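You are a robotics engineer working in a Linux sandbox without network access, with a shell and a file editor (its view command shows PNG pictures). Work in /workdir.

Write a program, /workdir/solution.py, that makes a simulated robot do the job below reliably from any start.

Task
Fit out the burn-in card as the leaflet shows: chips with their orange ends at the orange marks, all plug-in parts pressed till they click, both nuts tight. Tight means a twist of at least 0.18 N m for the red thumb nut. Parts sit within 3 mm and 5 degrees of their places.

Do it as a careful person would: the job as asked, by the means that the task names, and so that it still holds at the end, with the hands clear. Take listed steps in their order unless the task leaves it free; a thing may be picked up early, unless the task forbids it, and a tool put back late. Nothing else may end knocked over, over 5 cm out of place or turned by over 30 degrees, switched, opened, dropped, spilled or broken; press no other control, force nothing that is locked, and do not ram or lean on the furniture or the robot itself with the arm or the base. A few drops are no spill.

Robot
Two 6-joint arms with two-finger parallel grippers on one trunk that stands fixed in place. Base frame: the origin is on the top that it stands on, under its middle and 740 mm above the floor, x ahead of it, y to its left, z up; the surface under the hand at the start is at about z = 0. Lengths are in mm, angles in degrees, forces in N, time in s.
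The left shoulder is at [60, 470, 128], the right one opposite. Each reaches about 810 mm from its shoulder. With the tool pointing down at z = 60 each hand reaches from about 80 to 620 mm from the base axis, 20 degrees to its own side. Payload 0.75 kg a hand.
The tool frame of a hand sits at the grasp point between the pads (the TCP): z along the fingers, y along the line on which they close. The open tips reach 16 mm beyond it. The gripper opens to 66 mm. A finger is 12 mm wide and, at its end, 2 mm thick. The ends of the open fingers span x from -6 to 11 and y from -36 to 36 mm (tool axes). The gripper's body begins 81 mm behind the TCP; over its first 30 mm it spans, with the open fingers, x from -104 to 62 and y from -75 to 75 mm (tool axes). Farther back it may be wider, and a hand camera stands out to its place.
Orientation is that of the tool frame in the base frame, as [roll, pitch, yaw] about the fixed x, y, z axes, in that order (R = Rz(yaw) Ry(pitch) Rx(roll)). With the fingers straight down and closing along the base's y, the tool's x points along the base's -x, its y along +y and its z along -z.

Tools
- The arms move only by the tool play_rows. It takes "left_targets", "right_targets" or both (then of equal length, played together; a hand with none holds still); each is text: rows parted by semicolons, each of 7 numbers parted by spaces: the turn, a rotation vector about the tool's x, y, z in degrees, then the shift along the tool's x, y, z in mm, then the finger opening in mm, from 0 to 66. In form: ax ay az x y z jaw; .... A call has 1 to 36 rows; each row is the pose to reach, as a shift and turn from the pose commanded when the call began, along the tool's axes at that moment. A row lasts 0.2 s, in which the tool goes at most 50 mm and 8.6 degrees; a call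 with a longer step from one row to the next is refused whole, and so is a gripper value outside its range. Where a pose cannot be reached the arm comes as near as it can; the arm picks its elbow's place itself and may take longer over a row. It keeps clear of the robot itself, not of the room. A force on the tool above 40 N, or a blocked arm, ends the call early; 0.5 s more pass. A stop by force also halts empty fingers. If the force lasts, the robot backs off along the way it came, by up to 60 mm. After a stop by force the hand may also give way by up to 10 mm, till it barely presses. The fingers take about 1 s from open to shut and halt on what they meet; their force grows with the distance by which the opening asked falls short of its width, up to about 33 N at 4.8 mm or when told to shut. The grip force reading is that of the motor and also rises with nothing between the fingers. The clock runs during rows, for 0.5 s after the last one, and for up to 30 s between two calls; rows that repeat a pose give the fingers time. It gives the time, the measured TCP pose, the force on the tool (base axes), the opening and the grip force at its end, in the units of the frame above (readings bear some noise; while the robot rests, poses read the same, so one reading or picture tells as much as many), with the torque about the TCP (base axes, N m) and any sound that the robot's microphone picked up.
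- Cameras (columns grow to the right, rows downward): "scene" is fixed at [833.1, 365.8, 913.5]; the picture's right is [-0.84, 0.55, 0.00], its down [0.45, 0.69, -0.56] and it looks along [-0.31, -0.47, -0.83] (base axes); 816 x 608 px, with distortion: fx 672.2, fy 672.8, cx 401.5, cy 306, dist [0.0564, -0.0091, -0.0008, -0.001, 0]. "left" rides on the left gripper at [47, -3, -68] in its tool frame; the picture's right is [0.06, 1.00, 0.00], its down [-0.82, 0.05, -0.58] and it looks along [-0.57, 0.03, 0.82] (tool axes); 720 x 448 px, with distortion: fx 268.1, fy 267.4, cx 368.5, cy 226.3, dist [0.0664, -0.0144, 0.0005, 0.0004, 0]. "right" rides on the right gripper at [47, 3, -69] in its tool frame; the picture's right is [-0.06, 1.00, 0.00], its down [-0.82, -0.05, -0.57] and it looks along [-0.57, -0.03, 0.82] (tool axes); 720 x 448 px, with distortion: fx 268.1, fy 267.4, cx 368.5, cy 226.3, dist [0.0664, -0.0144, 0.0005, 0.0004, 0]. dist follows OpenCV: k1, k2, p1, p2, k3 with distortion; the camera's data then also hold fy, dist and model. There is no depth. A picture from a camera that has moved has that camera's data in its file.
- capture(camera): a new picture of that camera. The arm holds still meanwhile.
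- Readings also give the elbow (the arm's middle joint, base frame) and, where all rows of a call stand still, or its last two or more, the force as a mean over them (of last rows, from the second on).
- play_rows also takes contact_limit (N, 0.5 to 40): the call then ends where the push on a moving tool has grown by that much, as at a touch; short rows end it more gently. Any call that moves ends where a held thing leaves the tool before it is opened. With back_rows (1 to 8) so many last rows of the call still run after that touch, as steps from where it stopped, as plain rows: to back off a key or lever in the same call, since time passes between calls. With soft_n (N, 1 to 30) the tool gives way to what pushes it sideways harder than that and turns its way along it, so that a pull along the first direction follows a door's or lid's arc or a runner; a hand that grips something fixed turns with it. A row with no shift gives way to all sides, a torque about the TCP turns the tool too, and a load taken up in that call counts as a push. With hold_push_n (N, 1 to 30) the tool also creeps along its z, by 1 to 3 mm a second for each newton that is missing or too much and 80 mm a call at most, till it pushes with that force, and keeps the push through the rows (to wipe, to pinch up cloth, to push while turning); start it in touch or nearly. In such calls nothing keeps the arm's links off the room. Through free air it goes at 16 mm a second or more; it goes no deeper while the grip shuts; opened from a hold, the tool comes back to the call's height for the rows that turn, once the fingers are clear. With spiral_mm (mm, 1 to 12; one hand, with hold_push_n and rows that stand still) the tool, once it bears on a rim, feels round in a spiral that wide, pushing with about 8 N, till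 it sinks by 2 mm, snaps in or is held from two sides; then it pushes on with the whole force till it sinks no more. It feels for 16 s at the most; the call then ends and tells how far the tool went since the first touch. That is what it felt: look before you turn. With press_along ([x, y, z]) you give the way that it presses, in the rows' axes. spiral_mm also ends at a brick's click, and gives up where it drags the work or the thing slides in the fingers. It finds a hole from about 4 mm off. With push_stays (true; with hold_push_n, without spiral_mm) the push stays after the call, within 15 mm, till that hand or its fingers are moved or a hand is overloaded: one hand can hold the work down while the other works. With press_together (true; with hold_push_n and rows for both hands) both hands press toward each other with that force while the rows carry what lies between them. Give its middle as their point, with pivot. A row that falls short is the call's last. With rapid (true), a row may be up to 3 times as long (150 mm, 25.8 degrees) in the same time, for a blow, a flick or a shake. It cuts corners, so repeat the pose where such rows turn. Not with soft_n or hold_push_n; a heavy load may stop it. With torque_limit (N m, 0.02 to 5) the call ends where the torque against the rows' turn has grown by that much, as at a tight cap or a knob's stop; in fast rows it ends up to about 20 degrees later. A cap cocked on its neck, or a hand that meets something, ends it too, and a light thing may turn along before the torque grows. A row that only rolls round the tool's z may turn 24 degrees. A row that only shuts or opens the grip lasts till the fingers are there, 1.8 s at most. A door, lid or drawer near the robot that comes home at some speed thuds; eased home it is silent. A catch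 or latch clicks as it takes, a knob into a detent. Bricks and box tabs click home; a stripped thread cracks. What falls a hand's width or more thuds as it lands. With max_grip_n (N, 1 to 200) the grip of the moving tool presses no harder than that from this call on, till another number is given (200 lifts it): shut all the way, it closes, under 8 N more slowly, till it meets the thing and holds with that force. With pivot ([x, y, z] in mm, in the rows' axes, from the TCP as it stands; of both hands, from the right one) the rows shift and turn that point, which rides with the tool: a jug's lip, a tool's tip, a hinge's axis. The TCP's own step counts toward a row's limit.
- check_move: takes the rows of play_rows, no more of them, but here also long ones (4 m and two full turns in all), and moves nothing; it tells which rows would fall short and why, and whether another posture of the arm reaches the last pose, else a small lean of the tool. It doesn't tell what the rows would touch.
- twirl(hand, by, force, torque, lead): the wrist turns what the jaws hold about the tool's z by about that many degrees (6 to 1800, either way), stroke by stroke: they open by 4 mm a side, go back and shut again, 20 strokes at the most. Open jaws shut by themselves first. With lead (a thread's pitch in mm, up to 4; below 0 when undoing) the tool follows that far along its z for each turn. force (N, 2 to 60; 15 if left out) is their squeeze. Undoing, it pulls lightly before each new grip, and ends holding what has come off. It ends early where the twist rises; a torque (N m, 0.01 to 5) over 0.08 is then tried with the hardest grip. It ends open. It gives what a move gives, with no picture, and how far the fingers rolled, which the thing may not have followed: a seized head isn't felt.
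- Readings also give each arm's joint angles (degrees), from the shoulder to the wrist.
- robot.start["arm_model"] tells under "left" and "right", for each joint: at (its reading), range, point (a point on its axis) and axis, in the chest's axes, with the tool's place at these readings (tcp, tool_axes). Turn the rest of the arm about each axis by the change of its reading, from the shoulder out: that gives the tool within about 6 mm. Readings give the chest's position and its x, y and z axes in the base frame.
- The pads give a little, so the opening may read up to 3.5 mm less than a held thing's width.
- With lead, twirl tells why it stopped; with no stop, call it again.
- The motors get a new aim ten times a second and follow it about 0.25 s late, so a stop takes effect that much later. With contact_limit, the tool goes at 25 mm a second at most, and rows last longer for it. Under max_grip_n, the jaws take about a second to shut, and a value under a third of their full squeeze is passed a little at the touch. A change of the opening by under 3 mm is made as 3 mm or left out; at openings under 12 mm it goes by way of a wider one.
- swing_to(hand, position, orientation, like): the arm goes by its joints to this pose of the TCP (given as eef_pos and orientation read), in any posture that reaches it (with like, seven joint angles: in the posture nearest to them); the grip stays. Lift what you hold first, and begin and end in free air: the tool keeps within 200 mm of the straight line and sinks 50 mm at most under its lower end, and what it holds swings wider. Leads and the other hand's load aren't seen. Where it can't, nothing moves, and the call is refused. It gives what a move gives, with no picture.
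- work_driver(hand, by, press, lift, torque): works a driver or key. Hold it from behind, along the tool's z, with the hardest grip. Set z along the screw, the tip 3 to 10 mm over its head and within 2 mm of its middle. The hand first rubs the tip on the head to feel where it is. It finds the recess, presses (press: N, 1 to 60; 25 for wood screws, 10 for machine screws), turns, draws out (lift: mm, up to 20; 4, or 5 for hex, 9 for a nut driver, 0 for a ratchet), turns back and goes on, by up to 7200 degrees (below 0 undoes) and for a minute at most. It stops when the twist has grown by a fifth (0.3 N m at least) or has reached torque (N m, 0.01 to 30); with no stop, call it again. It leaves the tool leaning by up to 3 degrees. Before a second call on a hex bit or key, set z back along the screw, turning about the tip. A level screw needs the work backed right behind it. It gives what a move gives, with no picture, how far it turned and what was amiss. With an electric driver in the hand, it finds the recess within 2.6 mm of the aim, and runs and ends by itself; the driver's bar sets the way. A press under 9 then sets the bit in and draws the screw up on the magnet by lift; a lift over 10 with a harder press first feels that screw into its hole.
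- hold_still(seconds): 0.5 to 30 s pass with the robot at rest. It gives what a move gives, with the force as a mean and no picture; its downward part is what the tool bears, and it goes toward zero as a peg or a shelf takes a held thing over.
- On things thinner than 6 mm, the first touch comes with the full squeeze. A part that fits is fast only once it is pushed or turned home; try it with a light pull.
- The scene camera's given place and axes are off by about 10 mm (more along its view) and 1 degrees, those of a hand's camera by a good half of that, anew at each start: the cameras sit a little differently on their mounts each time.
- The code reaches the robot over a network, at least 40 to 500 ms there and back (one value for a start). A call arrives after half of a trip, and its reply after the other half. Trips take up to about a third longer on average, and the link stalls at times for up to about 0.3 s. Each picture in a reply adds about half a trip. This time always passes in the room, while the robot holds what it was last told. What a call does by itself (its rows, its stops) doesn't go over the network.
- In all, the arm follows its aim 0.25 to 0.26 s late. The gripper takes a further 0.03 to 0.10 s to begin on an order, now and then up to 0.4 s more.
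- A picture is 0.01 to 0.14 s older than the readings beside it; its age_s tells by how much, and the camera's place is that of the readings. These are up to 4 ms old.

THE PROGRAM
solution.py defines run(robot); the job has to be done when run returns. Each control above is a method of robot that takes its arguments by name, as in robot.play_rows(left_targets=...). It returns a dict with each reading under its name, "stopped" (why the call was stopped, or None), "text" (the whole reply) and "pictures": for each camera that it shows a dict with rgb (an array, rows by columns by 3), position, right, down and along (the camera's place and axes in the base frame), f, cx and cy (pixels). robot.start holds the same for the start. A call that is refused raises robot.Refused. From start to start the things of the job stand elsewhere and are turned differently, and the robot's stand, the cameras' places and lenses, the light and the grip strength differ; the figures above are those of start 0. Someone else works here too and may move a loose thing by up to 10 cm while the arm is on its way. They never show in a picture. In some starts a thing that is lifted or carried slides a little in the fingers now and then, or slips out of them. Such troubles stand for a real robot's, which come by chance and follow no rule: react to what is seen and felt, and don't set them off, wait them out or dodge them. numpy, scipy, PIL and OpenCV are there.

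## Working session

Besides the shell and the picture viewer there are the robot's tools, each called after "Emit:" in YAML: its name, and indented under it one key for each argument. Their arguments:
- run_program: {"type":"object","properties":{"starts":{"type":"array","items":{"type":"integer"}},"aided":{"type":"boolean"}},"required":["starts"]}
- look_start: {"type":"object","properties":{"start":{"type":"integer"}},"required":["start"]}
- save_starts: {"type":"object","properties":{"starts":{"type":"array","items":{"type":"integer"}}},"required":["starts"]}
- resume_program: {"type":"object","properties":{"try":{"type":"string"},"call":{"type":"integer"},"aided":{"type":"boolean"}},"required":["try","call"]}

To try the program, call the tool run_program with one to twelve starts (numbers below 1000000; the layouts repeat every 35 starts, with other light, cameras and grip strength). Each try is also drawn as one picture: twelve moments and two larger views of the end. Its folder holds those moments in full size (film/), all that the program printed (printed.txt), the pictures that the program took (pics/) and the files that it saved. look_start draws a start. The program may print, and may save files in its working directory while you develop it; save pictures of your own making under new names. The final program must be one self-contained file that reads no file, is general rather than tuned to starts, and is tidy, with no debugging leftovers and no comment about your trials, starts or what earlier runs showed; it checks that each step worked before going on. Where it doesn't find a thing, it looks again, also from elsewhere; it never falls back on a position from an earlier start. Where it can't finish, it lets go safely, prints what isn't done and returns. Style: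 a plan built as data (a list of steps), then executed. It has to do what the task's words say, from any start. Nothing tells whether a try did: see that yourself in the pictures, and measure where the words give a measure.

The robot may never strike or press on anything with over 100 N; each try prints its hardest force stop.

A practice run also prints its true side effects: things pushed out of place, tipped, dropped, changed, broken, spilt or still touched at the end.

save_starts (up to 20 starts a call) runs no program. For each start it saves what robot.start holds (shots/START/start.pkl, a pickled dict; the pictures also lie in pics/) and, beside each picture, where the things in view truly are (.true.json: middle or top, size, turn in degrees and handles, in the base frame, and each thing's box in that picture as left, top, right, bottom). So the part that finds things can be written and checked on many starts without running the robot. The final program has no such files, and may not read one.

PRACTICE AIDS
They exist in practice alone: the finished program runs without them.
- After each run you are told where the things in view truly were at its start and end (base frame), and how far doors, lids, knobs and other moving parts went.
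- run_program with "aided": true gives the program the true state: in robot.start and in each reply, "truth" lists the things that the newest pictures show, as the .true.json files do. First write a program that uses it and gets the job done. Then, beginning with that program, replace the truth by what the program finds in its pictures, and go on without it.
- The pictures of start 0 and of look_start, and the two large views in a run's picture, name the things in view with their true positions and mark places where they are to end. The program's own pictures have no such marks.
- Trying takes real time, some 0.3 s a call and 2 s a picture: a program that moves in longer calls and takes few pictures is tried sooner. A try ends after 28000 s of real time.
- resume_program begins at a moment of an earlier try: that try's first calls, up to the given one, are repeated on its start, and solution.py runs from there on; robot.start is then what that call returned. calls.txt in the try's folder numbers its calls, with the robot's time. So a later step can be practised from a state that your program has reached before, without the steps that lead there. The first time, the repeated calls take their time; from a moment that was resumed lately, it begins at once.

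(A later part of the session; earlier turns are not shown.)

Emit:
run_program:
  starts: [154,129,132,136,138,139,170,161,142,141,150,151]
  aided: true

```text
start 154: the program ran to its end; ended at 4087 s after 2102 calls; force stops 0; side effects: none; picture: runs/032_start154/film.png
truly, at the start (base frame, mm): burn-in card middle [475.0, -70.0, 46.0], turned 90.0 degrees; heat sink middle [512.0, -514.0, 25.0], turned -158.0 degrees; heat sink middle [533.0, -440.0, 22.0], turned -118.0 degrees; heat sink middle [491.0, -348.0, 22.0], turned 91.0 degrees; heat sink middle [490.0, -282.0, 22.0], turned 91.0 degrees; clamp bar middle [392.0, 250.0, 21.0], turned 90.0 degrees; chip carrier middle [613.0, -473.0, 16.0], turned -52.0 degrees; chip carrier middle [557.0, -340.0, 16.0], turned 125.0 degrees; chip carrier middle [615.0, -343.0, 16.0], turned -136.0 degrees; chip carrier middle [437.0, -438.0, 16.0], turned -105.0 degrees; yellow load module middle [382.0, -425.0, 17.0], turned -76.0 degrees; red load module middle [409.0, -385.0, 17.0], turned 124.0 degrees; white load module middle [400.0, -308.0, 17.0], turned 15.0 degrees; blue load module middle [248.0, -380.0, 9.0], turned 81.0 degrees; orange fuse holder middle [617.0, 213.0, 15.0], turned -85.0 degrees; orange fuse holder middle [457.0, 179.0, 15.0], turned -58.0 degrees
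truly, at the end (base frame, mm): burn-in card middle [475.0, -70.0, 46.0], turned 90.0 degrees; heat sink middle [419.0, 5.0, 48.0], turned -90.0 degrees; heat sink middle [420.0, -45.0, 48.0], turned -90.0 degrees; heat sink middle [420.0, -96.0, 48.0], turned 90.0 degrees; heat sink middle [420.0, -145.0, 48.0], turned 90.0 degrees; clamp bar middle [420.0, -71.0, 67.0], turned -90.0 degrees; chip carrier middle [420.0, -95.0, 32.0], turned 90.0 degrees; chip carrier middle [420.0, -45.0, 32.0], turned 90.0 degrees; yellow load module middle [483.0, -145.0, 39.0], turned 90.0 degrees; red load module middle [483.0, -95.0, 39.0], turned -90.0 degrees; white load module middle [483.0, -45.0, 39.0], turned -90.0 degrees; blue load module middle [483.0, 5.0, 39.0], turned 91.0 degrees; orange fuse holder middle [539.0, -128.0, 38.0], turned -90.0 degrees; orange fuse holder middle [539.0, -170.0, 38.0], turned -90.0 degrees; black shorting plug middle [539.0, -78.0, 38.0], turned -91.0 degrees; black shorting plug middle [539.0, -36.0, 38.0], turned -90.0 degrees
136 U2 the chip has slid too far in the fingers
178 U2 the chip has slid too far in the fingers
213 U2 the chip has slid too far in the fingers
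ok [] calls 2102 sim 4086 real 5960 cpu 389

start 129: the program ran to its end; ended at 4260 s after 1917 calls; force stops 0; side effects: none; picture: runs/032_start129/film.png
truly, at the start (base frame, mm): burn-in card middle [475.0, -120.0, 46.0], turned 90.0 degrees; heat sink middle [490.0, -572.0, 22.0], turned -39.0 degrees; heat sink middle [495.0, -458.0, 22.0], turned 90.0 degrees; heat sink middle [563.0, -436.0, 22.0], turned -15.0 degrees; heat sink middle [528.0, -326.0, 22.0], turned 40.0 degrees; clamp bar middle [380.0, 190.0, 21.0], turned 90.0 degrees; chip carrier middle [558.0, -526.0, 16.0], turned 3.0 degrees; chip carrier middle [620.0, -457.0, 16.0], turned 163.0 degrees; chip carrier middle [425.0, -387.0, 16.0], turned 44.0 degrees; chip carrier middle [621.0, -344.0, 16.0], turned 96.0 degrees; yellow load module middle [372.0, -339.0, 17.0], turned 108.0 degrees; red load module middle [246.0, -416.0, 9.0], turned -175.0 degrees; white load module middle [410.0, -335.0, 22.0], turned 90.0 degrees; blue load module middle [308.0, -451.0, 9.0], turned 141.0 degrees; orange fuse holder middle [539.0, 176.0, 15.0], turned -84.0 degrees; orange fuse holder middle [604.0, 97.0, 15.0], turned -23.0 degrees
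truly, at the end (base frame, mm): burn-in card middle [475.0, -120.0, 46.0], turned 90.0 degrees; heat sink middle [419.0, -46.0, 48.0], turned 90.0 degrees; heat sink middle [420.0, -146.0, 48.0], turned 90.0 degrees; heat sink middle [420.0, -95.0, 48.0], turned 90.0 degrees; heat sink middle [419.0, -195.0, 48.0], turned 90.0 degrees; clamp bar middle [420.0, -120.0, 67.0], turned 90.0 degrees; yellow load module middle [483.0, -195.0, 39.0], turned 90.0 degrees; red load module middle [483.0, -145.0, 39.0], turned -90.0 degrees; white load module middle [483.0, -95.0, 39.0], turned 89.0 degrees; blue load module middle [483.0, -45.0, 39.0], turned -90.0 degrees; orange fuse holder middle [539.0, -178.0, 38.0], turned -90.0 degrees; orange fuse holder middle [539.0, -220.0, 38.0], turned -89.0 degrees; black shorting plug middle [539.0, -128.0, 38.0], turned -91.0 degrees; black shorting plug middle [539.0, -87.0, 38.0], turned -91.0 degrees; grey relay middle [539.0, -26.0, 42.0], turned -90.0 degrees; red thumb nut middle [420.0, -238.0, 80.0], turned 17.0 degrees
151 U3 the chip is not where it was
156 U3 the chip is not where it was
ok [] calls 1917 sim 4260 real 5961 cpu 369

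start 132: the program ran to its end; ended at 3349 s after 1807 calls; force stops 0; side effects: none; picture: runs/032_start132/film.png
truly, at the start (base frame, mm): burn-in card middle [475.0, -120.0, 46.0], turned 90.0 degrees; heat sink middle [481.0, -513.0, 22.0], turned 95.0 degrees; heat sink middle [467.0, -433.0, 22.0], turned -144.0 degrees; heat sink middle [433.0, -343.0, 22.0], turned -96.0 degrees; heat sink middle [612.0, -509.0, 22.0], turned 180.0 degrees; clamp bar middle [380.0, 190.0, 21.0], turned 90.0 degrees; chip carrier middle [547.0, -533.0, 16.0], turned -12.0 degrees; chip carrier middle [580.0, -457.0, 16.0], turned 90.0 degrees; chip carrier middle [571.0, -407.0, 16.0], turned -123.0 degrees; chip carrier middle [572.0, -347.0, 16.0], turned 36.0 degrees; yellow load module middle [233.0, -399.0, 9.0], turned -110.0 degrees; red load module middle [410.0, -515.0, 22.0], turned 90.0 degrees; white load module middle [293.0, -417.0, 9.0], turned 1.0 degrees; blue load module middle [365.0, -459.0, 17.0], turned 74.0 degrees; orange fuse holder middle [536.0, 123.0, 15.0], turned -133.0 degrees; orange fuse holder middle [432.0, 206.0, 15.0], turned 65.0 degrees
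truly, at the end (base frame, mm): burn-in card middle [474.0, -120.0, 46.0], turned 90.0 degrees; heat sink middle [419.0, -95.0, 48.0], turned -90.0 degrees; heat sink middle [419.0, -146.0, 48.0], turned -90.0 degrees; heat sink middle [420.0, -195.0, 48.0], turned -89.0 degrees; heat sink middle [419.0, -45.0, 48.0], turned -90.0 degrees; clamp bar middle [418.0, -121.0, 67.0], turned -90.0 degrees; chip carrier middle [419.0, -96.0, 32.0], turned 91.0 degrees; chip carrier middle [419.0, -146.0, 32.0], turned 90.0 degrees; yellow load module middle [483.0, -195.0, 39.0], turned 91.0 degrees; red load module middle [482.0, -145.0, 39.0], turned -90.0 degrees; white load module middle [482.0, -95.0, 39.0], turned -90.0 degrees; blue load module middle [482.0, -45.0, 39.0], turned -90.0 degrees; orange fuse holder middle [539.0, -220.0, 38.0], turned -89.0 degrees; orange fuse holder middle [538.0, -178.0, 38.0], turned 90.0 degrees; black shorting plug middle [538.0, -128.0, 38.0], turned -90.0 degrees; black shorting plug middle [538.0, -86.0, 38.0], turned -90.0 degrees
ok [] calls 1807 sim 3348 real 5127 cpu 356

start 136: the program ran to its end; ended at 3612 s after 1307 calls; force stops 0; side effects: none; picture: runs/032_start136/film.png
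truly, at the start (base frame, mm): burn-in card middle [475.0, -170.0, 46.0], turned 90.0 degrees; heat sink middle [466.0, -541.0, 22.0], turned 115.0 degrees; heat sink middle [566.0, -516.0, 22.0], turned 56.0 degrees; heat sink middle [453.0, -409.0, 22.0], turned 3.0 degrees; heat sink middle [508.0, -379.0, 22.0], turned 91.0 degrees; clamp bar middle [380.0, 140.0, 21.0], turned 90.0 degrees; chip carrier middle [597.0, -572.0, 16.0], turned 91.0 degrees; chip carrier middle [628.0, -521.0, 16.0], turned 18.0 degrees; chip carrier middle [594.0, -444.0, 16.0], turned 91.0 degrees; chip carrier middle [593.0, -380.0, 16.0], turned 91.0 degrees; yellow load module middle [299.0, -420.0, 9.0], turned -80.0 degrees; red load module middle [319.0, -491.0, 9.0], turned 97.0 degrees; white load module middle [378.0, -406.0, 17.0], turned 168.0 degrees; blue load module middle [417.0, -469.0, 17.0], turned -172.0 degrees; orange fuse holder middle [521.0, 72.0, 15.0], turned 107.0 degrees; orange fuse holder middle [440.0, 208.0, 15.0], turned -45.0 degrees
truly, at the end (base frame, mm): burn-in card middle [475.0, -170.0, 46.0], turned 90.0 degrees; heat sink middle [466.0, -541.0, 22.0], turned 115.0 degrees; heat sink middle [421.0, -145.0, 48.0], turned 90.0 degrees; heat sink middle [420.0, -196.0, 48.0], turned 90.0 degrees; heat sink middle [420.0, -246.0, 48.0], turned -90.0 degrees; clamp bar middle [420.0, -170.0, 67.0], turned 90.0 degrees; chip carrier middle [420.0, -96.0, 32.0], turned 90.0 degrees; yellow load module middle [299.0, -420.0, 9.0], turned -80.0 degrees; red load module middle [319.0, -491.0, 9.0], turned 97.0 degrees; white load module middle [378.0, -406.0, 17.0], turned -175.0 degrees; blue load module middle [417.0, -469.0, 17.0], turned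 -157.0 degrees; orange fuse holder middle [521.0, 72.0, 15.0], turned 107.0 degrees; orange fuse holder middle [440.0, 208.0, 15.0], turned -45.0 degrees; black shorting plug middle [532.0, 173.0, 15.0], turned 58.0 degrees; black shorting plug middle [507.0, 251.0, 15.0], turned -75.0 degrees; grey relay middle [574.0, 196.0, 19.0], turned 16.0 degrees
322 U4 the chip is not to be found
607  of U4 the heat sink is not to be found
690  of U4 the heat sink is not to be found
773  of U4 the heat sink is not to be found
838  of U4 the heat sink is not to be found
1010 S1 the thumb nut is not to be found
1103 S1 the thumb nut is not to be found
1199 S1 the thumb nut is not to be found
1306 S1 the thumb nut is not to be found
FAILED ['the top of U4', 'S1'] calls 1307 sim 3612 real 4931 cpu 754

start 138: the program ran to its end; ended at 3785 s after 1826 calls; force stops 1, the hardest at 40 N; side effects: none; picture: runs/032_start138/film.png
truly, at the start (base frame, mm): burn-in card middle [475.0, -120.0, 46.0], turned 90.0 degrees; heat sink middle [500.0, -568.0, 24.0], turned -21.0 degrees; heat sink middle [524.0, -503.0, 22.0], turned -55.0 degrees; heat sink middle [518.0, -411.0, 22.0], turned 86.0 degrees; heat sink middle [503.0, -357.0, 22.0], turned -93.0 degrees; clamp bar middle [380.0, 190.0, 21.0], turned 90.0 degrees; chip carrier middle [610.0, -546.0, 16.0], turned -92.0 degrees; chip carrier middle [574.0, -404.0, 16.0], turned -117.0 degrees; chip carrier middle [630.0, -439.0, 16.0], turned -120.0 degrees; chip carrier middle [639.0, -354.0, 16.0], turned 144.0 degrees; yellow load module middle [250.0, -413.0, 9.0], turned 171.0 degrees; red load module middle [398.0, -421.0, 17.0], turned 68.0 degrees; white load module middle [293.0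, -363.0, 9.0], turned 4.0 degrees; blue load module middle [387.0, -482.0, 17.0], turned 49.0 degrees; orange fuse holder middle [530.0, 95.0, 15.0], turned -82.0 degrees; orange fuse holder middle [517.0, 158.0, 15.0], turned 175.0 degrees
truly, at the end (base frame, mm): burn-in card middle [474.0, -119.0, 46.0], turned 90.0 degrees; heat sink middle [419.0, -44.0, 48.0], turned 90.0 degrees; heat sink middle [420.0, -95.0, 48.0], turned 90.0 degrees; heat sink middle [420.0, -145.0, 48.0], turned 90.0 degrees; heat sink middle [420.0, -194.0, 48.0], turned -90.0 degrees; clamp bar middle [419.0, -119.0, 67.0], turned -90.0 degrees; yellow load module middle [483.0, -194.0, 39.0], turned 90.0 degrees; red load module middle [483.0, -144.0, 39.0], turned 90.0 degrees; white load module middle [483.0, -94.0, 39.0], turned -90.0 degrees; blue load module middle [482.0, -44.0, 39.0], turned -90.0 degrees; orange fuse holder middle [539.0, -219.0, 38.0], turned -90.0 degrees; orange fuse holder middle [539.0, -177.0, 38.0], turned -90.0 degrees; black shorting plug middle [539.0, -127.0, 38.0], turned -90.0 degrees; black shorting plug middle [538.0, -85.0, 38.0], turned -90.0 degrees; grey relay middle [538.0, -25.0, 42.0], turned 90.0 degrees; red thumb nut middle [420.0, -237.0, 80.0], turned 166.0 degrees
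489  studs the clamp bar is not where it was
1040 R1 the right arm was  2 (right hand): the force on the tool passed 
ok [] calls 1826 sim 3785 real 5692 cpu 414

start 139: the program ran to its end; ended at 4659 s after 2189 calls; force stops 0; side effects: none; picture: runs/032_start139/film.png
truly, at the start (base frame, mm): burn-in card middle [475.0, -170.0, 46.0], turned 90.0 degrees; heat sink middle [427.0, -478.0, 22.0], turned -26.0 degrees; heat sink middle [495.0, -508.0, 22.0], turned 90.0 degrees; heat sink middle [495.0, -442.0, 22.0], turned 90.0 degrees; heat sink middle [648.0, -343.0, 19.0], turned 37.0 degrees; clamp bar middle [380.0, 140.0, 21.0], turned 90.0 degrees; chip carrier middle [503.0, -581.0, 16.0], turned 21.0 degrees; chip carrier middle [553.0, -540.0, 16.0], turned -87.0 degrees; chip carrier middle [598.0, -489.0, 16.0], turned 167.0 degrees; chip carrier middle [580.0, -379.0, 16.0], turned 90.0 degrees; yellow load module middle [371.0, -563.0, 17.0], turned -8.0 degrees; red load module middle [410.0, -565.0, 22.0], turned 90.0 degrees; white load module middle [259.0, -393.0, 9.0], turned -56.0 degrees; blue load module middle [255.0, -529.0, 9.0], turned 41.0 degrees; orange fuse holder middle [597.0, 89.0, 15.0], turned 96.0 degrees; orange fuse holder middle [429.0, 205.0, 15.0], turned 6.0 degrees
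truly, at the end (base frame, mm): burn-in card middle [475.0, -170.0, 46.0], turned 90.0 degrees; heat sink middle [419.0, -146.0, 48.0], turned 90.0 degrees; heat sink middle [420.0, -95.0, 48.0], turned 90.0 degrees; heat sink middle [420.0, -246.0, 48.0], turned 90.0 degrees; heat sink middle [420.0, -196.0, 48.0], turned -89.0 degrees; clamp bar middle [419.0, -170.0, 67.0], turned 90.0 degrees; yellow load module middle [483.0, -245.0, 39.0], turned 90.0 degrees; red load module middle [483.0, -195.0, 39.0], turned -90.0 degrees; white load module middle [483.0, -145.0, 39.0], turned 90.0 degrees; blue load module middle [483.0, -95.0, 39.0], turned -90.0 degrees; orange fuse holder middle [539.0, -270.0, 38.0], turned -90.0 degrees; orange fuse holder middle [539.0, -228.0, 38.0], turned 91.0 degrees; black shorting plug middle [539.0, -178.0, 38.0], turned 90.0 degrees; black shorting plug middle [539.0, -136.0, 38.0], turned 90.0 degrees; grey relay middle [539.0, -76.0, 42.0], turned -89.0 degrees; red thumb nut middle [420.0, -288.0, 80.0], turned -73.0 degrees
229 U4 the chip is not where it was
440  of U4 the right arm was  9 (right hand): the held thing left the tool;
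880 S2 the thumb nut does not go down at S2
2099 J2 the shorting plug does not click into J2
ok [] calls 2189 sim 4658 real 6751 cpu 373

start 170: the program did not end by itself; ended at 1727 s after 961 calls; force stops 0; side effects: none; picture: runs/032_start170/film.png
truly, at the start (base frame, mm): burn-in card middle [475.0, -170.0, 46.0], turned 90.0 degrees; heat sink middle [478.0, -554.0, 22.0], turned 150.0 degrees; heat sink middle [456.0, -465.0, 22.0], turned -101.0 degrees; heat sink middle [552.0, -388.0, 22.0], turned 101.0 degrees; heat sink middle [486.0, -362.0, 22.0], turned -115.0 degrees; clamp bar middle [380.0, 150.0, 21.0], turned 90.0 degrees; chip carrier middle [586.0, -619.0, 8.0], turned -62.0 degrees; chip carrier middle [594.0, -513.0, 16.0], turned 180.0 degrees; chip carrier middle [597.0, -447.0, 16.0], turned 159.0 degrees; chip carrier middle [614.0, -365.0, 16.0], turned 56.0 degrees; yellow load module middle [396.0, -435.0, 17.0], turned 51.0 degrees; red load module middle [189.0, -400.0, 9.0], turned -165.0 degrees; white load module middle [328.0, -393.0, 9.0], turned -13.0 degrees; blue load module middle [392.0, -493.0, 17.0], turned -86.0 degrees; orange fuse holder middle [525.0, 117.0, 15.0], turned 93.0 degrees; orange fuse holder middle [484.0, 88.0, 15.0], turned -76.0 degrees
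truly, at the end (base frame, mm): burn-in card middle [475.0, -170.0, 46.0], turned 90.0 degrees; heat sink middle [419.0, -95.0, 48.0], turned -90.0 degrees; heat sink middle [419.0, -146.0, 48.0], turned -90.0 degrees; heat sink middle [419.0, -195.0, 48.0], turned 90.0 degrees; heat sink middle [420.0, -245.0, 48.0], turned -90.0 degrees; clamp bar middle [419.0, -170.0, 67.0], turned -90.0 degrees; yellow load module middle [483.0, -245.0, 39.0], turned 90.0 degrees; red load module middle [189.0, -400.0, 9.0], turned -165.0 degrees; white load module middle [328.0, -393.0, 9.0], turned -13.0 degrees; blue load module middle [392.0, -493.0, 17.0], turned -92.0 degrees; orange fuse holder middle [525.0, 117.0, 15.0], turned 93.0 degrees; orange fuse holder middle [484.0, 88.0, 15.0], turned -76.0 degrees; black shorting plug middle [502.0, 175.0, 15.0], turned -177.0 degrees; black shorting plug middle [548.0, 233.0, 15.0], turned -31.0 degrees; grey relay middle [430.0, 141.0, 19.0], turned -117.0 degrees; red thumb nut middle [420.0, -288.0, 80.0], turned -75.0 degrees

start 161: the program ran to its end; ended at 4005 s after 2116 calls; force stops 3, the hardest at 55 N; side effects: none; picture: runs/032_start161/film.png
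truly, at the start (base frame, mm): burn-in card middle [475.0, -120.0, 46.0], turned 90.0 degrees; heat sink middle [499.0, -543.0, 22.0], turned 89.0 degrees; heat sink middle [500.0, -477.0, 22.0], turned 89.0 degrees; heat sink middle [647.0, -468.0, 25.0], turned 117.0 degrees; heat sink middle [487.0, -380.0, 22.0], turned -12.0 degrees; clamp bar middle [383.0, 201.0, 21.0], turned 91.0 degrees; chip carrier middle [617.0, -540.0, 16.0], turned -77.0 degrees; chip carrier middle [559.0, -467.0, 16.0], turned -137.0 degrees; chip carrier middle [621.0, -404.0, 16.0], turned 138.0 degrees; chip carrier middle [562.0, -401.0, 16.0], turned -27.0 degrees; yellow load module middle [304.0, -415.0, 9.0], turned -156.0 degrees; red load module middle [415.0, -466.0, 17.0], turned -68.0 degrees; white load module middle [390.0, -357.0, 17.0], turned -27.0 degrees; blue load module middle [378.0, -441.0, 17.0], turned 73.0 degrees; orange fuse holder middle [448.0, 215.0, 15.0], turned -18.0 degrees; orange fuse holder middle [424.0, 318.0, 15.0], turned 159.0 degrees
truly, at the end (base frame, mm): burn-in card middle [475.0, -120.0, 46.0], turned 90.0 degrees; heat sink middle [419.0, -45.0, 48.0], turned -90.0 degrees; heat sink middle [419.0, -145.0, 48.0], turned -90.0 degrees; heat sink middle [419.0, -95.0, 48.0], turned -90.0 degrees; heat sink middle [420.0, -195.0, 48.0], turned 91.0 degrees; clamp bar middle [420.0, -119.0, 67.0], turned 90.0 degrees; yellow load module middle [483.0, -195.0, 39.0], turned 90.0 degrees; red load module middle [483.0, -145.0, 39.0], turned 90.0 degrees; white load module middle [483.0, -95.0, 39.0], turned 90.0 degrees; blue load module middle [483.0, -45.0, 39.0], turned -89.0 degrees; orange fuse holder middle [539.0, -220.0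, 38.0], turned -91.0 degrees; orange fuse holder middle [539.0, -178.0, 38.0], turned -90.0 degrees; black shorting plug middle [539.0, -127.0, 38.0], turned 91.0 degrees; black shorting plug middle [539.0, -85.0, 38.0], turned -90.0 degrees; grey relay middle [539.0, -26.0, 42.0], turned -91.0 degrees; red thumb nut middle [420.0, -238.0, 80.0], turned 77.0 degrees
1373 R3 the white load module is not where it was
ok [] calls 2116 sim 4005 real 5972 cpu 472

start 142: the program ran to its end; ended at 3583 s after 1953 calls; force stops 0; side effects: none; picture: runs/032_start142/film.png
truly, at the start (base frame, mm): burn-in card middle [425.0, -20.0, 46.0], turned 90.0 degrees; heat sink middle [417.0, -408.0, 22.0], turned 138.0 degrees; heat sink middle [459.0, -307.0, 22.0], turned -130.0 degrees; heat sink middle [609.0, -253.0, 21.0], turned -85.0 degrees; heat sink middle [445.0, -226.0, 22.0], turned 90.0 degrees; clamp bar middle [334.0, 317.0, 21.0], turned 87.0 degrees; chip carrier middle [530.0, -421.0, 16.0], turned 90.0 degrees; chip carrier middle [530.0, -357.0, 16.0], turned 90.0 degrees; chip carrier middle [530.0, -293.0, 16.0], turned 90.0 degrees; chip carrier middle [372.0, -235.0, 16.0], turned -53.0 degrees; yellow load module middle [257.0, -407.0, 9.0], turned -129.0 degrees; red load module middle [227.0, -242.0, 9.0], turned -4.0 degrees; white load module middle [199.0, -317.0, 9.0], turned -69.0 degrees; blue load module middle [340.0, -388.0, 17.0], turned -69.0 degrees; orange fuse holder middle [546.0, 189.0, 15.0], turned 41.0 degrees; orange fuse holder middle [572.0, 273.0, 15.0], turned 5.0 degrees
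truly, at the end (base frame, mm): burn-in card middle [427.0, -21.0, 46.0], turned 90.0 degrees; heat sink middle [372.0, 55.0, 48.0], turned -90.0 degrees; heat sink middle [371.0, -46.0, 48.0], turned -91.0 degrees; heat sink middle [372.0, 5.0, 48.0], turned 89.0 degrees; heat sink middle [371.0, -96.0, 48.0], turned 89.0 degrees; clamp bar middle [371.0, -21.0, 67.0], turned -91.0 degrees; yellow load module middle [434.0, -96.0, 39.0], turned 90.0 degrees; red load module middle [435.0, -46.0, 39.0], turned -91.0 degrees; white load module middle [435.0, 4.0, 39.0], turned -91.0 degrees; blue load module middle [435.0, 54.0, 39.0], turned -91.0 degrees; orange fuse holder middle [490.0, -122.0, 38.0], turned -91.0 degrees; orange fuse holder middle [490.0, -80.0, 38.0], turned -90.0 degrees; black shorting plug middle [491.0, -30.0, 38.0], turned 90.0 degrees; black shorting plug middle [491.0, 12.0, 38.0], turned 90.0 degrees; grey relay middle [491.0, 72.0, 42.0], turned 89.0 degrees; red thumb nut middle [371.0, -139.0, 80.0], turned 78.0 degrees
ok [] calls 1953 sim 3583 real 5366 cpu 360

start 141: the program ran to its end; ended at 3711 s after 2097 calls; force stops 1, the hardest at 40 N; side effects: none; picture: runs/032_start141/film.png
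truly, at the start (base frame, mm): burn-in card middle [475.0, -70.0, 46.0], turned 90.0 degrees; heat sink middle [488.0, -526.0, 21.0], turned 174.0 degrees; heat sink middle [424.0, -296.0, 22.0], turned 71.0 degrees; heat sink middle [544.0, -377.0, 22.0], turned -146.0 degrees; heat sink middle [495.0, -276.0, 22.0], turned 90.0 degrees; clamp bar middle [408.0, 256.0, 21.0], turned 87.0 degrees; chip carrier middle [580.0, -471.0, 16.0], turned 90.0 degrees; chip carrier middle [476.0, -404.0, 16.0], turned -117.0 degrees; chip carrier middle [619.0, -351.0, 16.0], turned -133.0 degrees; chip carrier middle [561.0, -294.0, 16.0], turned 174.0 degrees; yellow load module middle [413.0, -398.0, 17.0], turned 141.0 degrees; red load module middle [410.0, -465.0, 22.0], turned 90.0 degrees; white load module middle [256.0, -403.0, 9.0], turned 0.0 degrees; blue load module middle [369.0, -391.0, 17.0], turned -28.0 degrees; orange fuse holder middle [631.0, 239.0, 15.0], turned 63.0 degrees; orange fuse holder middle [461.0, 268.0, 15.0], turned -75.0 degrees
truly, at the end (base frame, mm): burn-in card middle [475.0, -70.0, 46.0], turned 90.0 degrees; heat sink middle [420.0, 5.0, 48.0], turned -90.0 degrees; heat sink middle [420.0, -145.0, 48.0], turned 91.0 degrees; heat sink middle [420.0, -46.0, 48.0], turned -90.0 degrees; heat sink middle [420.0, -95.0, 48.0], turned -90.0 degrees; clamp bar middle [420.0, -70.0, 67.0], turned -90.0 degrees; yellow load module middle [483.0, -145.0, 39.0], turned 90.0 degrees; red load module middle [483.0, -95.0, 39.0], turned -90.0 degrees; white load module middle [483.0, -45.0, 39.0], turned -90.0 degrees; blue load module middle [483.0, 5.0, 39.0], turned -91.0 degrees; orange fuse holder middle [539.0, -170.0, 38.0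], turned -91.0 degrees; orange fuse holder middle [539.0, -128.0, 38.0], turned -90.0 degrees; black shorting plug middle [539.0, -78.0, 38.0], turned -91.0 degrees; black shorting plug middle [539.0, -36.0, 38.0], turned 90.0 degrees; grey relay middle [538.0, 24.0, 42.0], turned 90.0 degrees; red thumb nut middle [420.0, -188.0, 80.0], turned 47.0 degrees
1719 eck K1 the fingers met something beside the relay
1953 J2 the shorting plug does not click into J2
ok [] calls 2097 sim 3711 real 5633 cpu 380

start 150: the program ran to its end; ended at 3682 s after 1710 calls; force stops 0; side effects: none; picture: runs/032_start150/film.png
truly, at the start (base frame, mm): burn-in card middle [425.0, -20.0, 46.0], turned 90.0 degrees; heat sink middle [446.0, -478.0, 22.0], turned -1.0 degrees; heat sink middle [566.0, -381.0, 22.0], turned -97.0 degrees; heat sink middle [469.0, -299.0, 22.0], turned 92.0 degrees; heat sink middle [453.0, -230.0, 22.0], turned 30.0 degrees; clamp bar middle [359.0, 294.0, 21.0], turned 92.0 degrees; chip carrier middle [533.0, -303.0, 16.0], turned -85.0 degrees; chip carrier middle [408.0, -356.0, 16.0], turned -11.0 degrees; chip carrier middle [589.0, -221.0, 16.0], turned -138.0 degrees; chip carrier middle [520.0, -222.0, 16.0], turned 99.0 degrees; yellow load module middle [341.0, -360.0, 17.0], turned 92.0 degrees; red load module middle [340.0, -307.0, 17.0], turned -101.0 degrees; white load module middle [226.0, -264.0, 9.0], turned 155.0 degrees; blue load module middle [276.0, -328.0, 9.0], turned -71.0 degrees; orange fuse holder middle [476.0, 206.0, 15.0], turned 82.0 degrees; orange fuse holder middle [487.0, 263.0, 15.0], turned -53.0 degrees
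truly, at the end (base frame, mm): burn-in card middle [425.0, -20.0, 46.0], turned 90.0 degrees; heat sink middle [370.0, 55.0, 48.0], turned 90.0 degrees; heat sink middle [370.0, 5.0, 48.0], turned -90.0 degrees; heat sink middle [371.0, -45.0, 48.0], turned 90.0 degrees; heat sink middle [370.0, -96.0, 48.0], turned 90.0 degrees; clamp bar middle [370.0, -20.0, 67.0], turned -90.0 degrees; yellow load module middle [433.0, -95.0, 39.0], turned -91.0 degrees; red load module middle [433.0, -45.0, 39.0], turned 90.0 degrees; white load module middle [433.0, 5.0, 39.0], turned -91.0 degrees; blue load module middle [434.0, 55.0, 39.0], turned -90.0 degrees; orange fuse holder middle [489.0, -120.0, 38.0], turned -90.0 degrees; orange fuse holder middle [489.0, -79.0, 38.0], turned -90.0 degrees; black shorting plug middle [489.0, -28.0, 38.0], turned 90.0 degrees; black shorting plug middle [489.0, 14.0, 38.0], turned 91.0 degrees; grey relay middle [490.0, 73.0, 42.0], turned 90.0 degrees; red thumb nut middle [370.0, -138.0, 80.0], turned 11.0 degrees
1095 R3 the white load module is not where it was
ok [] calls 1710 sim 3682 real 5542 cpu 392

start 151: the program did not end by itself; ended at 2215 s after 1333 calls; force stops 0; side effects: none; picture: runs/032_start151/film.png
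truly, at the start (base frame, mm): burn-in card middle [475.0, -120.0, 46.0], turned 90.0 degrees; heat sink middle [464.0, -559.0, 25.0], turned -147.0 degrees; heat sink middle [505.0, -487.0, 22.0], turned -55.0 degrees; heat sink middle [431.0, -450.0, 22.0], turned 42.0 degrees; heat sink middle [495.0, -326.0, 22.0], turned 90.0 degrees; clamp bar middle [401.0, 211.0, 21.0], turned 89.0 degrees; chip carrier middle [580.0, -521.0, 16.0], turned 90.0 degrees; chip carrier middle [580.0, -457.0, 16.0], turned 90.0 degrees; chip carrier middle [544.0, -397.0, 16.0], turned -128.0 degrees; chip carrier middle [580.0, -329.0, 16.0], turned 90.0 degrees; yellow load module middle [364.0, -485.0, 17.0], turned 150.0 degrees; red load module middle [410.0, -515.0, 22.0], turned 90.0 degrees; white load module middle [267.0, -418.0, 9.0], turned 114.0 degrees; blue load module middle [209.0, -363.0, 9.0], turned 166.0 degrees; orange fuse holder middle [578.0, 242.0, 15.0], turned -69.0 degrees; orange fuse holder middle [474.0, 109.0, 15.0], turned 37.0 degrees
truly, at the end (base frame, mm): burn-in card middle [475.0, -120.0, 46.0], turned 90.0 degrees; heat sink middle [419.0, -46.0, 48.0], turned -90.0 degrees; heat sink middle [419.0, -96.0, 48.0], turned -90.0 degrees; heat sink middle [420.0, -146.0, 48.0], turned -90.0 degrees; heat sink middle [421.0, -196.0, 48.0], turned 91.0 degrees; clamp bar middle [420.0, -121.0, 67.0], turned -90.0 degrees; yellow load module middle [483.0, -195.0, 39.0], turned 90.0 degrees; red load module middle [483.0, -145.0, 39.0], turned -90.0 degrees; white load module middle [483.0, -96.0, 39.0], turned -90.0 degrees; blue load module middle [209.0, -363.0, 9.0], turned 166.0 degrees; orange fuse holder middle [578.0, 242.0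, 15.0], turned -69.0 degrees; orange fuse holder middle [474.0, 109.0, 15.0], turned 37.0 degrees; black shorting plug middle [648.0, 240.0, 15.0], turned 97.0 degrees; black shorting plug middle [623.0, 307.0, 15.0], turned -62.0 degrees; grey relay middle [499.0, 157.0, 19.0], turned 136.0 degrees; red thumb nut middle [420.0, -239.0, 80.0], turned 104.0 degrees
339  of U2 the heat sink is not where it was
```

```bash
cd /workdir; for s in 170 151 136; do echo == $s; ls runs/032_start$s; tail -c 1500 runs/032_start$s/printed.txt; tail -5 runs/032_start$s/calls.txt | cut -c1-300; tail -8 runs/032_start$s/trace.txt | cut -c1-250; done; cat dev/spy.py dev/full.py
```

```text
== 170
calls.pkl
calls.txt
film
film.png
log.pkl
pics
printed.txt
solution.py
states.pkl
trace.txt
957 1716.9 s capture
958 1721.8 s play_rows
959 1722.1 s capture
960 1726.0 s play_rows
961 1726.3 s capture
953 1710s == check R1
955 1712s   card [-0.8  0.5 -0.4  0.1  0.2  0.1] 180 199
955 1712s   note what=stance off=[-0.2 -0.3  0.9  0.7 -0.1 -0. ] hits=32 seen=34
955 1712s == red load module at R2
959 1722s   refit red lo n2 m0.90 tilt0 [ 197.  -411.    10.7] moved 1
959 1722s   label kind=red load module sharpness=[-0.4  1.4 -0.1  0.8] contrast=[ 1. 47.  0.  0.]
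959 1722s move red load module [ 197.  -410.9    8.8] z [ 1.   0.3 -0. ] NONE
961 1726s   refit red lo n1 m0.86 tilt1 [ 196.4 -411.2    9.5] moved 1
== 151
calls.pkl
calls.txt
film
film.png
log.pkl
pics
printed.txt
solution.py
states.pkl
trace.txt
339  of U2 the heat sink is not where it was
1329 2207.7 s capture
1330 2211.2 s play_rows
1331 2211.5 s capture
1332 2214.9 s play_rows
1333 2215.2 s capture
1325 2198s   note what=stance off=[-0.1 -0.3  0.5  0.5  2.  -0.4] hits=27 seen=27
1327 2203s   card [-0.   0.2 -0.4  0.2  0.3  0.2] 115 118
1327 2203s   note what=stance off=[-0.  -0.4  0.2 -0.9  0.4 -0.5] hits=48 seen=54
1327 2203s == blue load module at R4
1331 2211s   refit blue l n2 m0.91 tilt0 [ 195.1 -367.8    9.9] moved 1
1331 2211s   label kind=blue load module sharpness=[ 0.8  0.1  0.7 -0.2] contrast=[36.  1.  1.  1.]
1331 2211s move blue load module [ 195.1 -367.8    8.8] z [ 1.  -0.2  0. ] NONE
1333 2215s   refit blue l n1 m0.86 tilt0 [ 195.1 -367.4    9. ] moved 0
== 136
calls.pkl
calls.txt
film
film.png
log.pkl
pics
printed.txt
solution.py
states.pkl
trace.txt
322 U4 the chip is not to be found
607  of U4 the heat sink is not to be found
690  of U4 the heat sink is not to be found
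773  of U4 the heat sink is not to be found
838  of U4 the heat sink is not to be found
1010 S1 the thumb nut is not to be found
1103 S1 the thumb nut is not to be found
1199 S1 the thumb nut is not to be found
1306 S1 the thumb nut is not to be found
FAILED ['the top of U4', 'S1'] calls 1307 sim 3612 real 4931 cpu 754
1303 3596.3 s play_rows
1304 3596.9 s capture
1305 3602.9 s play_rows
1306 3603.4 s capture
1307 3612.1 s play_rows
1199 3224s == thumb nut at S1
1199 3224s MISHAP the thumb nut is not to be found
1199 3224s == recover
1214 3295s   refit shorti n2 m0.07 tilt30 [ 649.9 -461.2   19.9] moved 18
1214 3295s   note what=found kind=shorting plug at=[ 646.  -443.2   20.4] score=34.6 kept=False
1306 3603s == thumb nut at S1
1306 3603s MISHAP the thumb nut is not to be found
1307 3612s == end


# ================================================================ DEV
import os, pickle, sys, time, traceback
np.set_printoptions(precision=1, suppress=True, linewidth=200)
TRACE = open("trace.txt", "w", buffering=1)
def trace(*a): print("%d %.0fs" % (SPY.n, SPY.t), *a, file=TRACE)
class Log:
    def __init__(s, name): s.f = open(name, "wb")
    def append(s, d):
        d.setdefault("n", SPY.n); pickle.dump(d, s.f); s.f.flush(); t = d.get("tag")
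        ln = lambda T: np.degrees(np.arccos(np.clip(-T[2, 2], -1, 1)))
        if t == "move":
            m = d["move"]; trace("move", d["kind"], d["pose"][:3, 3], "z", d["pose"][:3, 2], *(("NONE",) if m is None else (m[0], "w%d" % m[2], carry(m[1], TIP), "%.0f>%.0f c%.1f" % (ln(d["pose"] @ m[1]), ln(m[3] @ m[1]), m[5]), "final" if m[4] else m[3][:3, 3])))
        elif t == "hold": trace("  hold", offset(d["was"], d["hold"]), offset(d["was"], d["slid"]), d["hits"])
        elif t == "refit": trace("  refit", d["kind"][:6], "n%d m%.2f tilt%.0f" % (d["count"], d["score"], d["tilt"]), *(() if d["pose"] is None else (d["pose"][:3, 3], "moved %.0f" % apart(d["was"], d["pose"])[0])))
        elif t == "cardfit": trace("  card", offset(BENCH[0].card, d["pose"]), d["hits"], d["seen"])
        elif t in ("line", "touch", "press", "down", "off", "label", "note"): trace("  " + t, *["%s=%s" % (k, round(v, 1) if isinstance(v, float) else np.round(v * 100) if k == "contrast" else v) for k, v in d.items() if k not in ("tag", "n")])
class Spy:
    n = t = 0; truth = None
    def attach(s, robot):
        s.r = robot; s.start = robot.start; s.Refused = robot.Refused; s.truth = robot.start.get("truth")
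    def __getattr__(s, name):
        def call(**k):
            r = getattr(s.r, name)(**k)
            s.n += 1
            s.last = r; s.truth = r.get("truth", s.truth); s.t = r.get("time", s.t)
            extra = [l for l in r["text"].split("\n") if l and not l.startswith(("left", "right", "time", "chest", "truth", "stops so far"))] if name != "capture" else []
            if extra: trace("TEXT", name, extra)
            if r.get("stopped"): trace("STOP", name, r["stopped"])
            return r
        return call
SPY = Spy(); LOG = Log("log.pkl"); CALLS = Log("calls.pkl")
_play = Arm.play
def spy_play(self, aims, jaw=None, rest=0, **o):
    q0 = self.q.copy()
    try: return _play(self, aims, jaw, rest, **o)
    finally: CALLS.append(dict(side=self.side, q0=q0, q=self.q.copy(), aims=np.array(aims), force=self.force, torque=SPY.last.get(self.side + "_wrist_torque"), width=self.width, extra=sys._getframe(1).f_code.co_name + "<" + sys._getframe(2).f_code.co_name + "<" + sys._getframe(3).f_code.co_name, tool=self.tool))
Arm.play = spy_play
def keep(tag, view, **more):
    LOG.append(dict(tag=tag, jpg=cv2.imencode(".jpg", view.rgb, [cv2.IMWRITE_JPEG_QUALITY, 98, cv2.IMWRITE_JPEG_SAMPLING_FACTOR, cv2.IMWRITE_JPEG_SAMPLING_FACTOR_444])[1], pose=view.pose.copy(), free=cv2.imencode(".png", view.free)[1], focal=view.focal, centre=view.centre, dist=view.dist, **more))
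_cap = Arm.capture
def spy_cap(self):
    q0 = self.q.copy(); v = _cap(self)
    keep("view", v, side=self.side, q=self.q.copy(), q0=q0, tool=self.tool, opening=v.opening, who=sys._getframe(1).f_code.co_name, who2=sys._getframe(2).f_code.co_name, who3=sys._getframe(3).f_code.co_name,
         parts=[(p.kind.name, p.pose.copy(), p.site) for p in BENCH[0].parts], held=self.part and (self.part.kind.name, self.grasped), truth=SPY.truth)
    return v
Arm.capture = spy_cap
_scene = Bench.scene
def spy_scene(b):
    v = _scene(b); keep("scene", v, who=sys._getframe(1).f_code.co_name, parts=[(p.kind.name, p.pose.copy(), p.site) for p in b.parts], truth=SPY.truth); return v
Bench.scene = spy_scene
BENCH = []
_bear = Bench.take_bearings
def spy_bear(b):
    _bear(b); LOG.append(dict(tag="room", card=b.card, leaflet=b.leaflet, trays=b.trays, table=b.table, scene=b.scene_pose, fixtures=b.fixtures, truth=SPY.truth))
Bench.take_bearings = spy_bear
def state(b):
    part = lambda p: p and (p.kind.name, p.pose, p.oriented, p.site, p.seat, p.turned)
    return dict(n=SPY.n, parts=[part(p) for p in b.parts], active=b.active and b.active.side, bench={k: v for k, v in vars(b).items() if k not in ("robot", "arms", "parts", "active")},
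                arms={s: dict(part=part(a.part), model=vars(a.model), rest={k: v for k, v in vars(a).items() if k not in ("robot", "part", "model")}) for s, a in b.arms.items()})
def restore(s, robot):
    K = {k.name: k for k in KINDS}; part = lambda p: p and Part(K[p[0]], *p[1:])
    b = Bench.__new__(Bench); vars(b).update(s["bench"], robot=robot, parts=[part(p) for p in s["parts"]], arms={})
    for side, d in s["arms"].items():
        a = b.arms[side] = Arm.__new__(Arm); a.model = Calibration.__new__(Calibration); vars(a.model).update(d["model"]); vars(a).update(d["rest"], robot=robot, part=part(d["part"]))
    b.active = b.arms.get(s["active"]); return b
STATES = open("states.pkl", "wb")
def checkpoint(b, name): pickle.dump((name, state(b)), STATES); STATES.flush(); trace("==", name)
def records(path):
    with open(path, "rb") as f:
        while True:
            try: yield pickle.load(f)
            except EOFError: return
def begin(robot):
    SPY.attach(robot)
    if os.path.exists("/workdir/resume.txt") and robot.start["time"] > 0:
        name, n = open("/workdir/resume.txt").read().split()
        s = [s for _, s in records(f"/workdir/runs/{name}/states.pkl") if s["n"] == int(n)][-1]; b = restore(s, SPY); SPY.n = s["n"]
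        LOG.append(dict(tag="room", card=b.card, leaflet=b.leaflet, trays=b.trays, table=b.table, scene=b.scene_pose, truth=None))
    else: b = Bench(SPY)
    BENCH.append(b); return b
SKIP = ()
DROPS = {}
if os.path.exists("/workdir/drops.txt"): DROPS = eval(open("/workdir/drops.txt").read())
RNG = np.random.default_rng(0); DROP = [0.]
_follow = Arm.follow
def drop_follow(self, path, speed, jaw=None):
    if self.part and sys._getframe(1).f_code.co_name == "travel" and len(path) > 20 and RNG.random() < DROP[0]:
        k = int(len(path) * min(1, .3 + .85 * RNG.random()))
        _follow(self, path[:k], speed, jaw); trace("FORCED DROP", self.part.kind.name, (self.tool @ self.hold)[:3, 3], carry(inv(BENCH[0].card), (self.tool @ self.hold)[:3, 3]))
        self.play([self.aim], self.width + 14, rest=2); raise Mishap("forced drop")
    return _follow(self, path, speed, jaw)
Arm.follow = drop_follow
def run(robot):
    global RNG
    t0 = time.time(); bench, mishaps, troubled, failed = begin(robot), collections.Counter(), False, []
    name = os.getcwd().split("start")[-1]; trace(os.getcwd(), sys.argv, [k for k in robot.start if "eef" not in k][:30])
    key = round(robot.start["left_eef_pos"][0] + robot.start["right_eef_pos"][1]); RNG = np.random.default_rng(abs(key)); DROP[0] = DROPS.get(key, DROPS.get(key + 1, DROPS.get(key - 1, DROPS.get("all", 0.)))); trace("key", key, DROP)
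    try:
        while undone := [step for step in PLAN if step.name not in bench.done and step not in failed and step.name not in SKIP]:
            step = undone[0]
            try:
                if troubled: checkpoint(bench, "recover"); recover(bench)
                troubled = False
                checkpoint(bench, str(step))
                step.action(bench, step)
                bench.note_done(step.name)
            except Exception as mishap:
                if not isinstance(mishap, (Mishap, robot.Refused)): traceback.print_exc(file=TRACE); print("CRASH")
                print(SPY.n, step.name[-6:], str(mishap).replace("stopped: stopped in row", "")[:64]); trace("MISHAP", mishap); bench.note_mishap()
                mishaps[step], troubled = mishaps[step] + (str(mishap) != "forced drop"), True
                if mishaps[step] >= 4: failed.append(step)
                if len(failed) > 1 or SPY.t > 4800: break
        withdraw(bench)
    except Exception:
        traceback.print_exc(file=TRACE); print(traceback.format_exc()[-300:])
    checkpoint(bench, "end"); print("FAILED" if failed else "ok", [s.name for s in failed], "calls", SPY.n, "sim %d real %d cpu %d" % (SPY.t, time.time() - t0, time.process_time()))
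```

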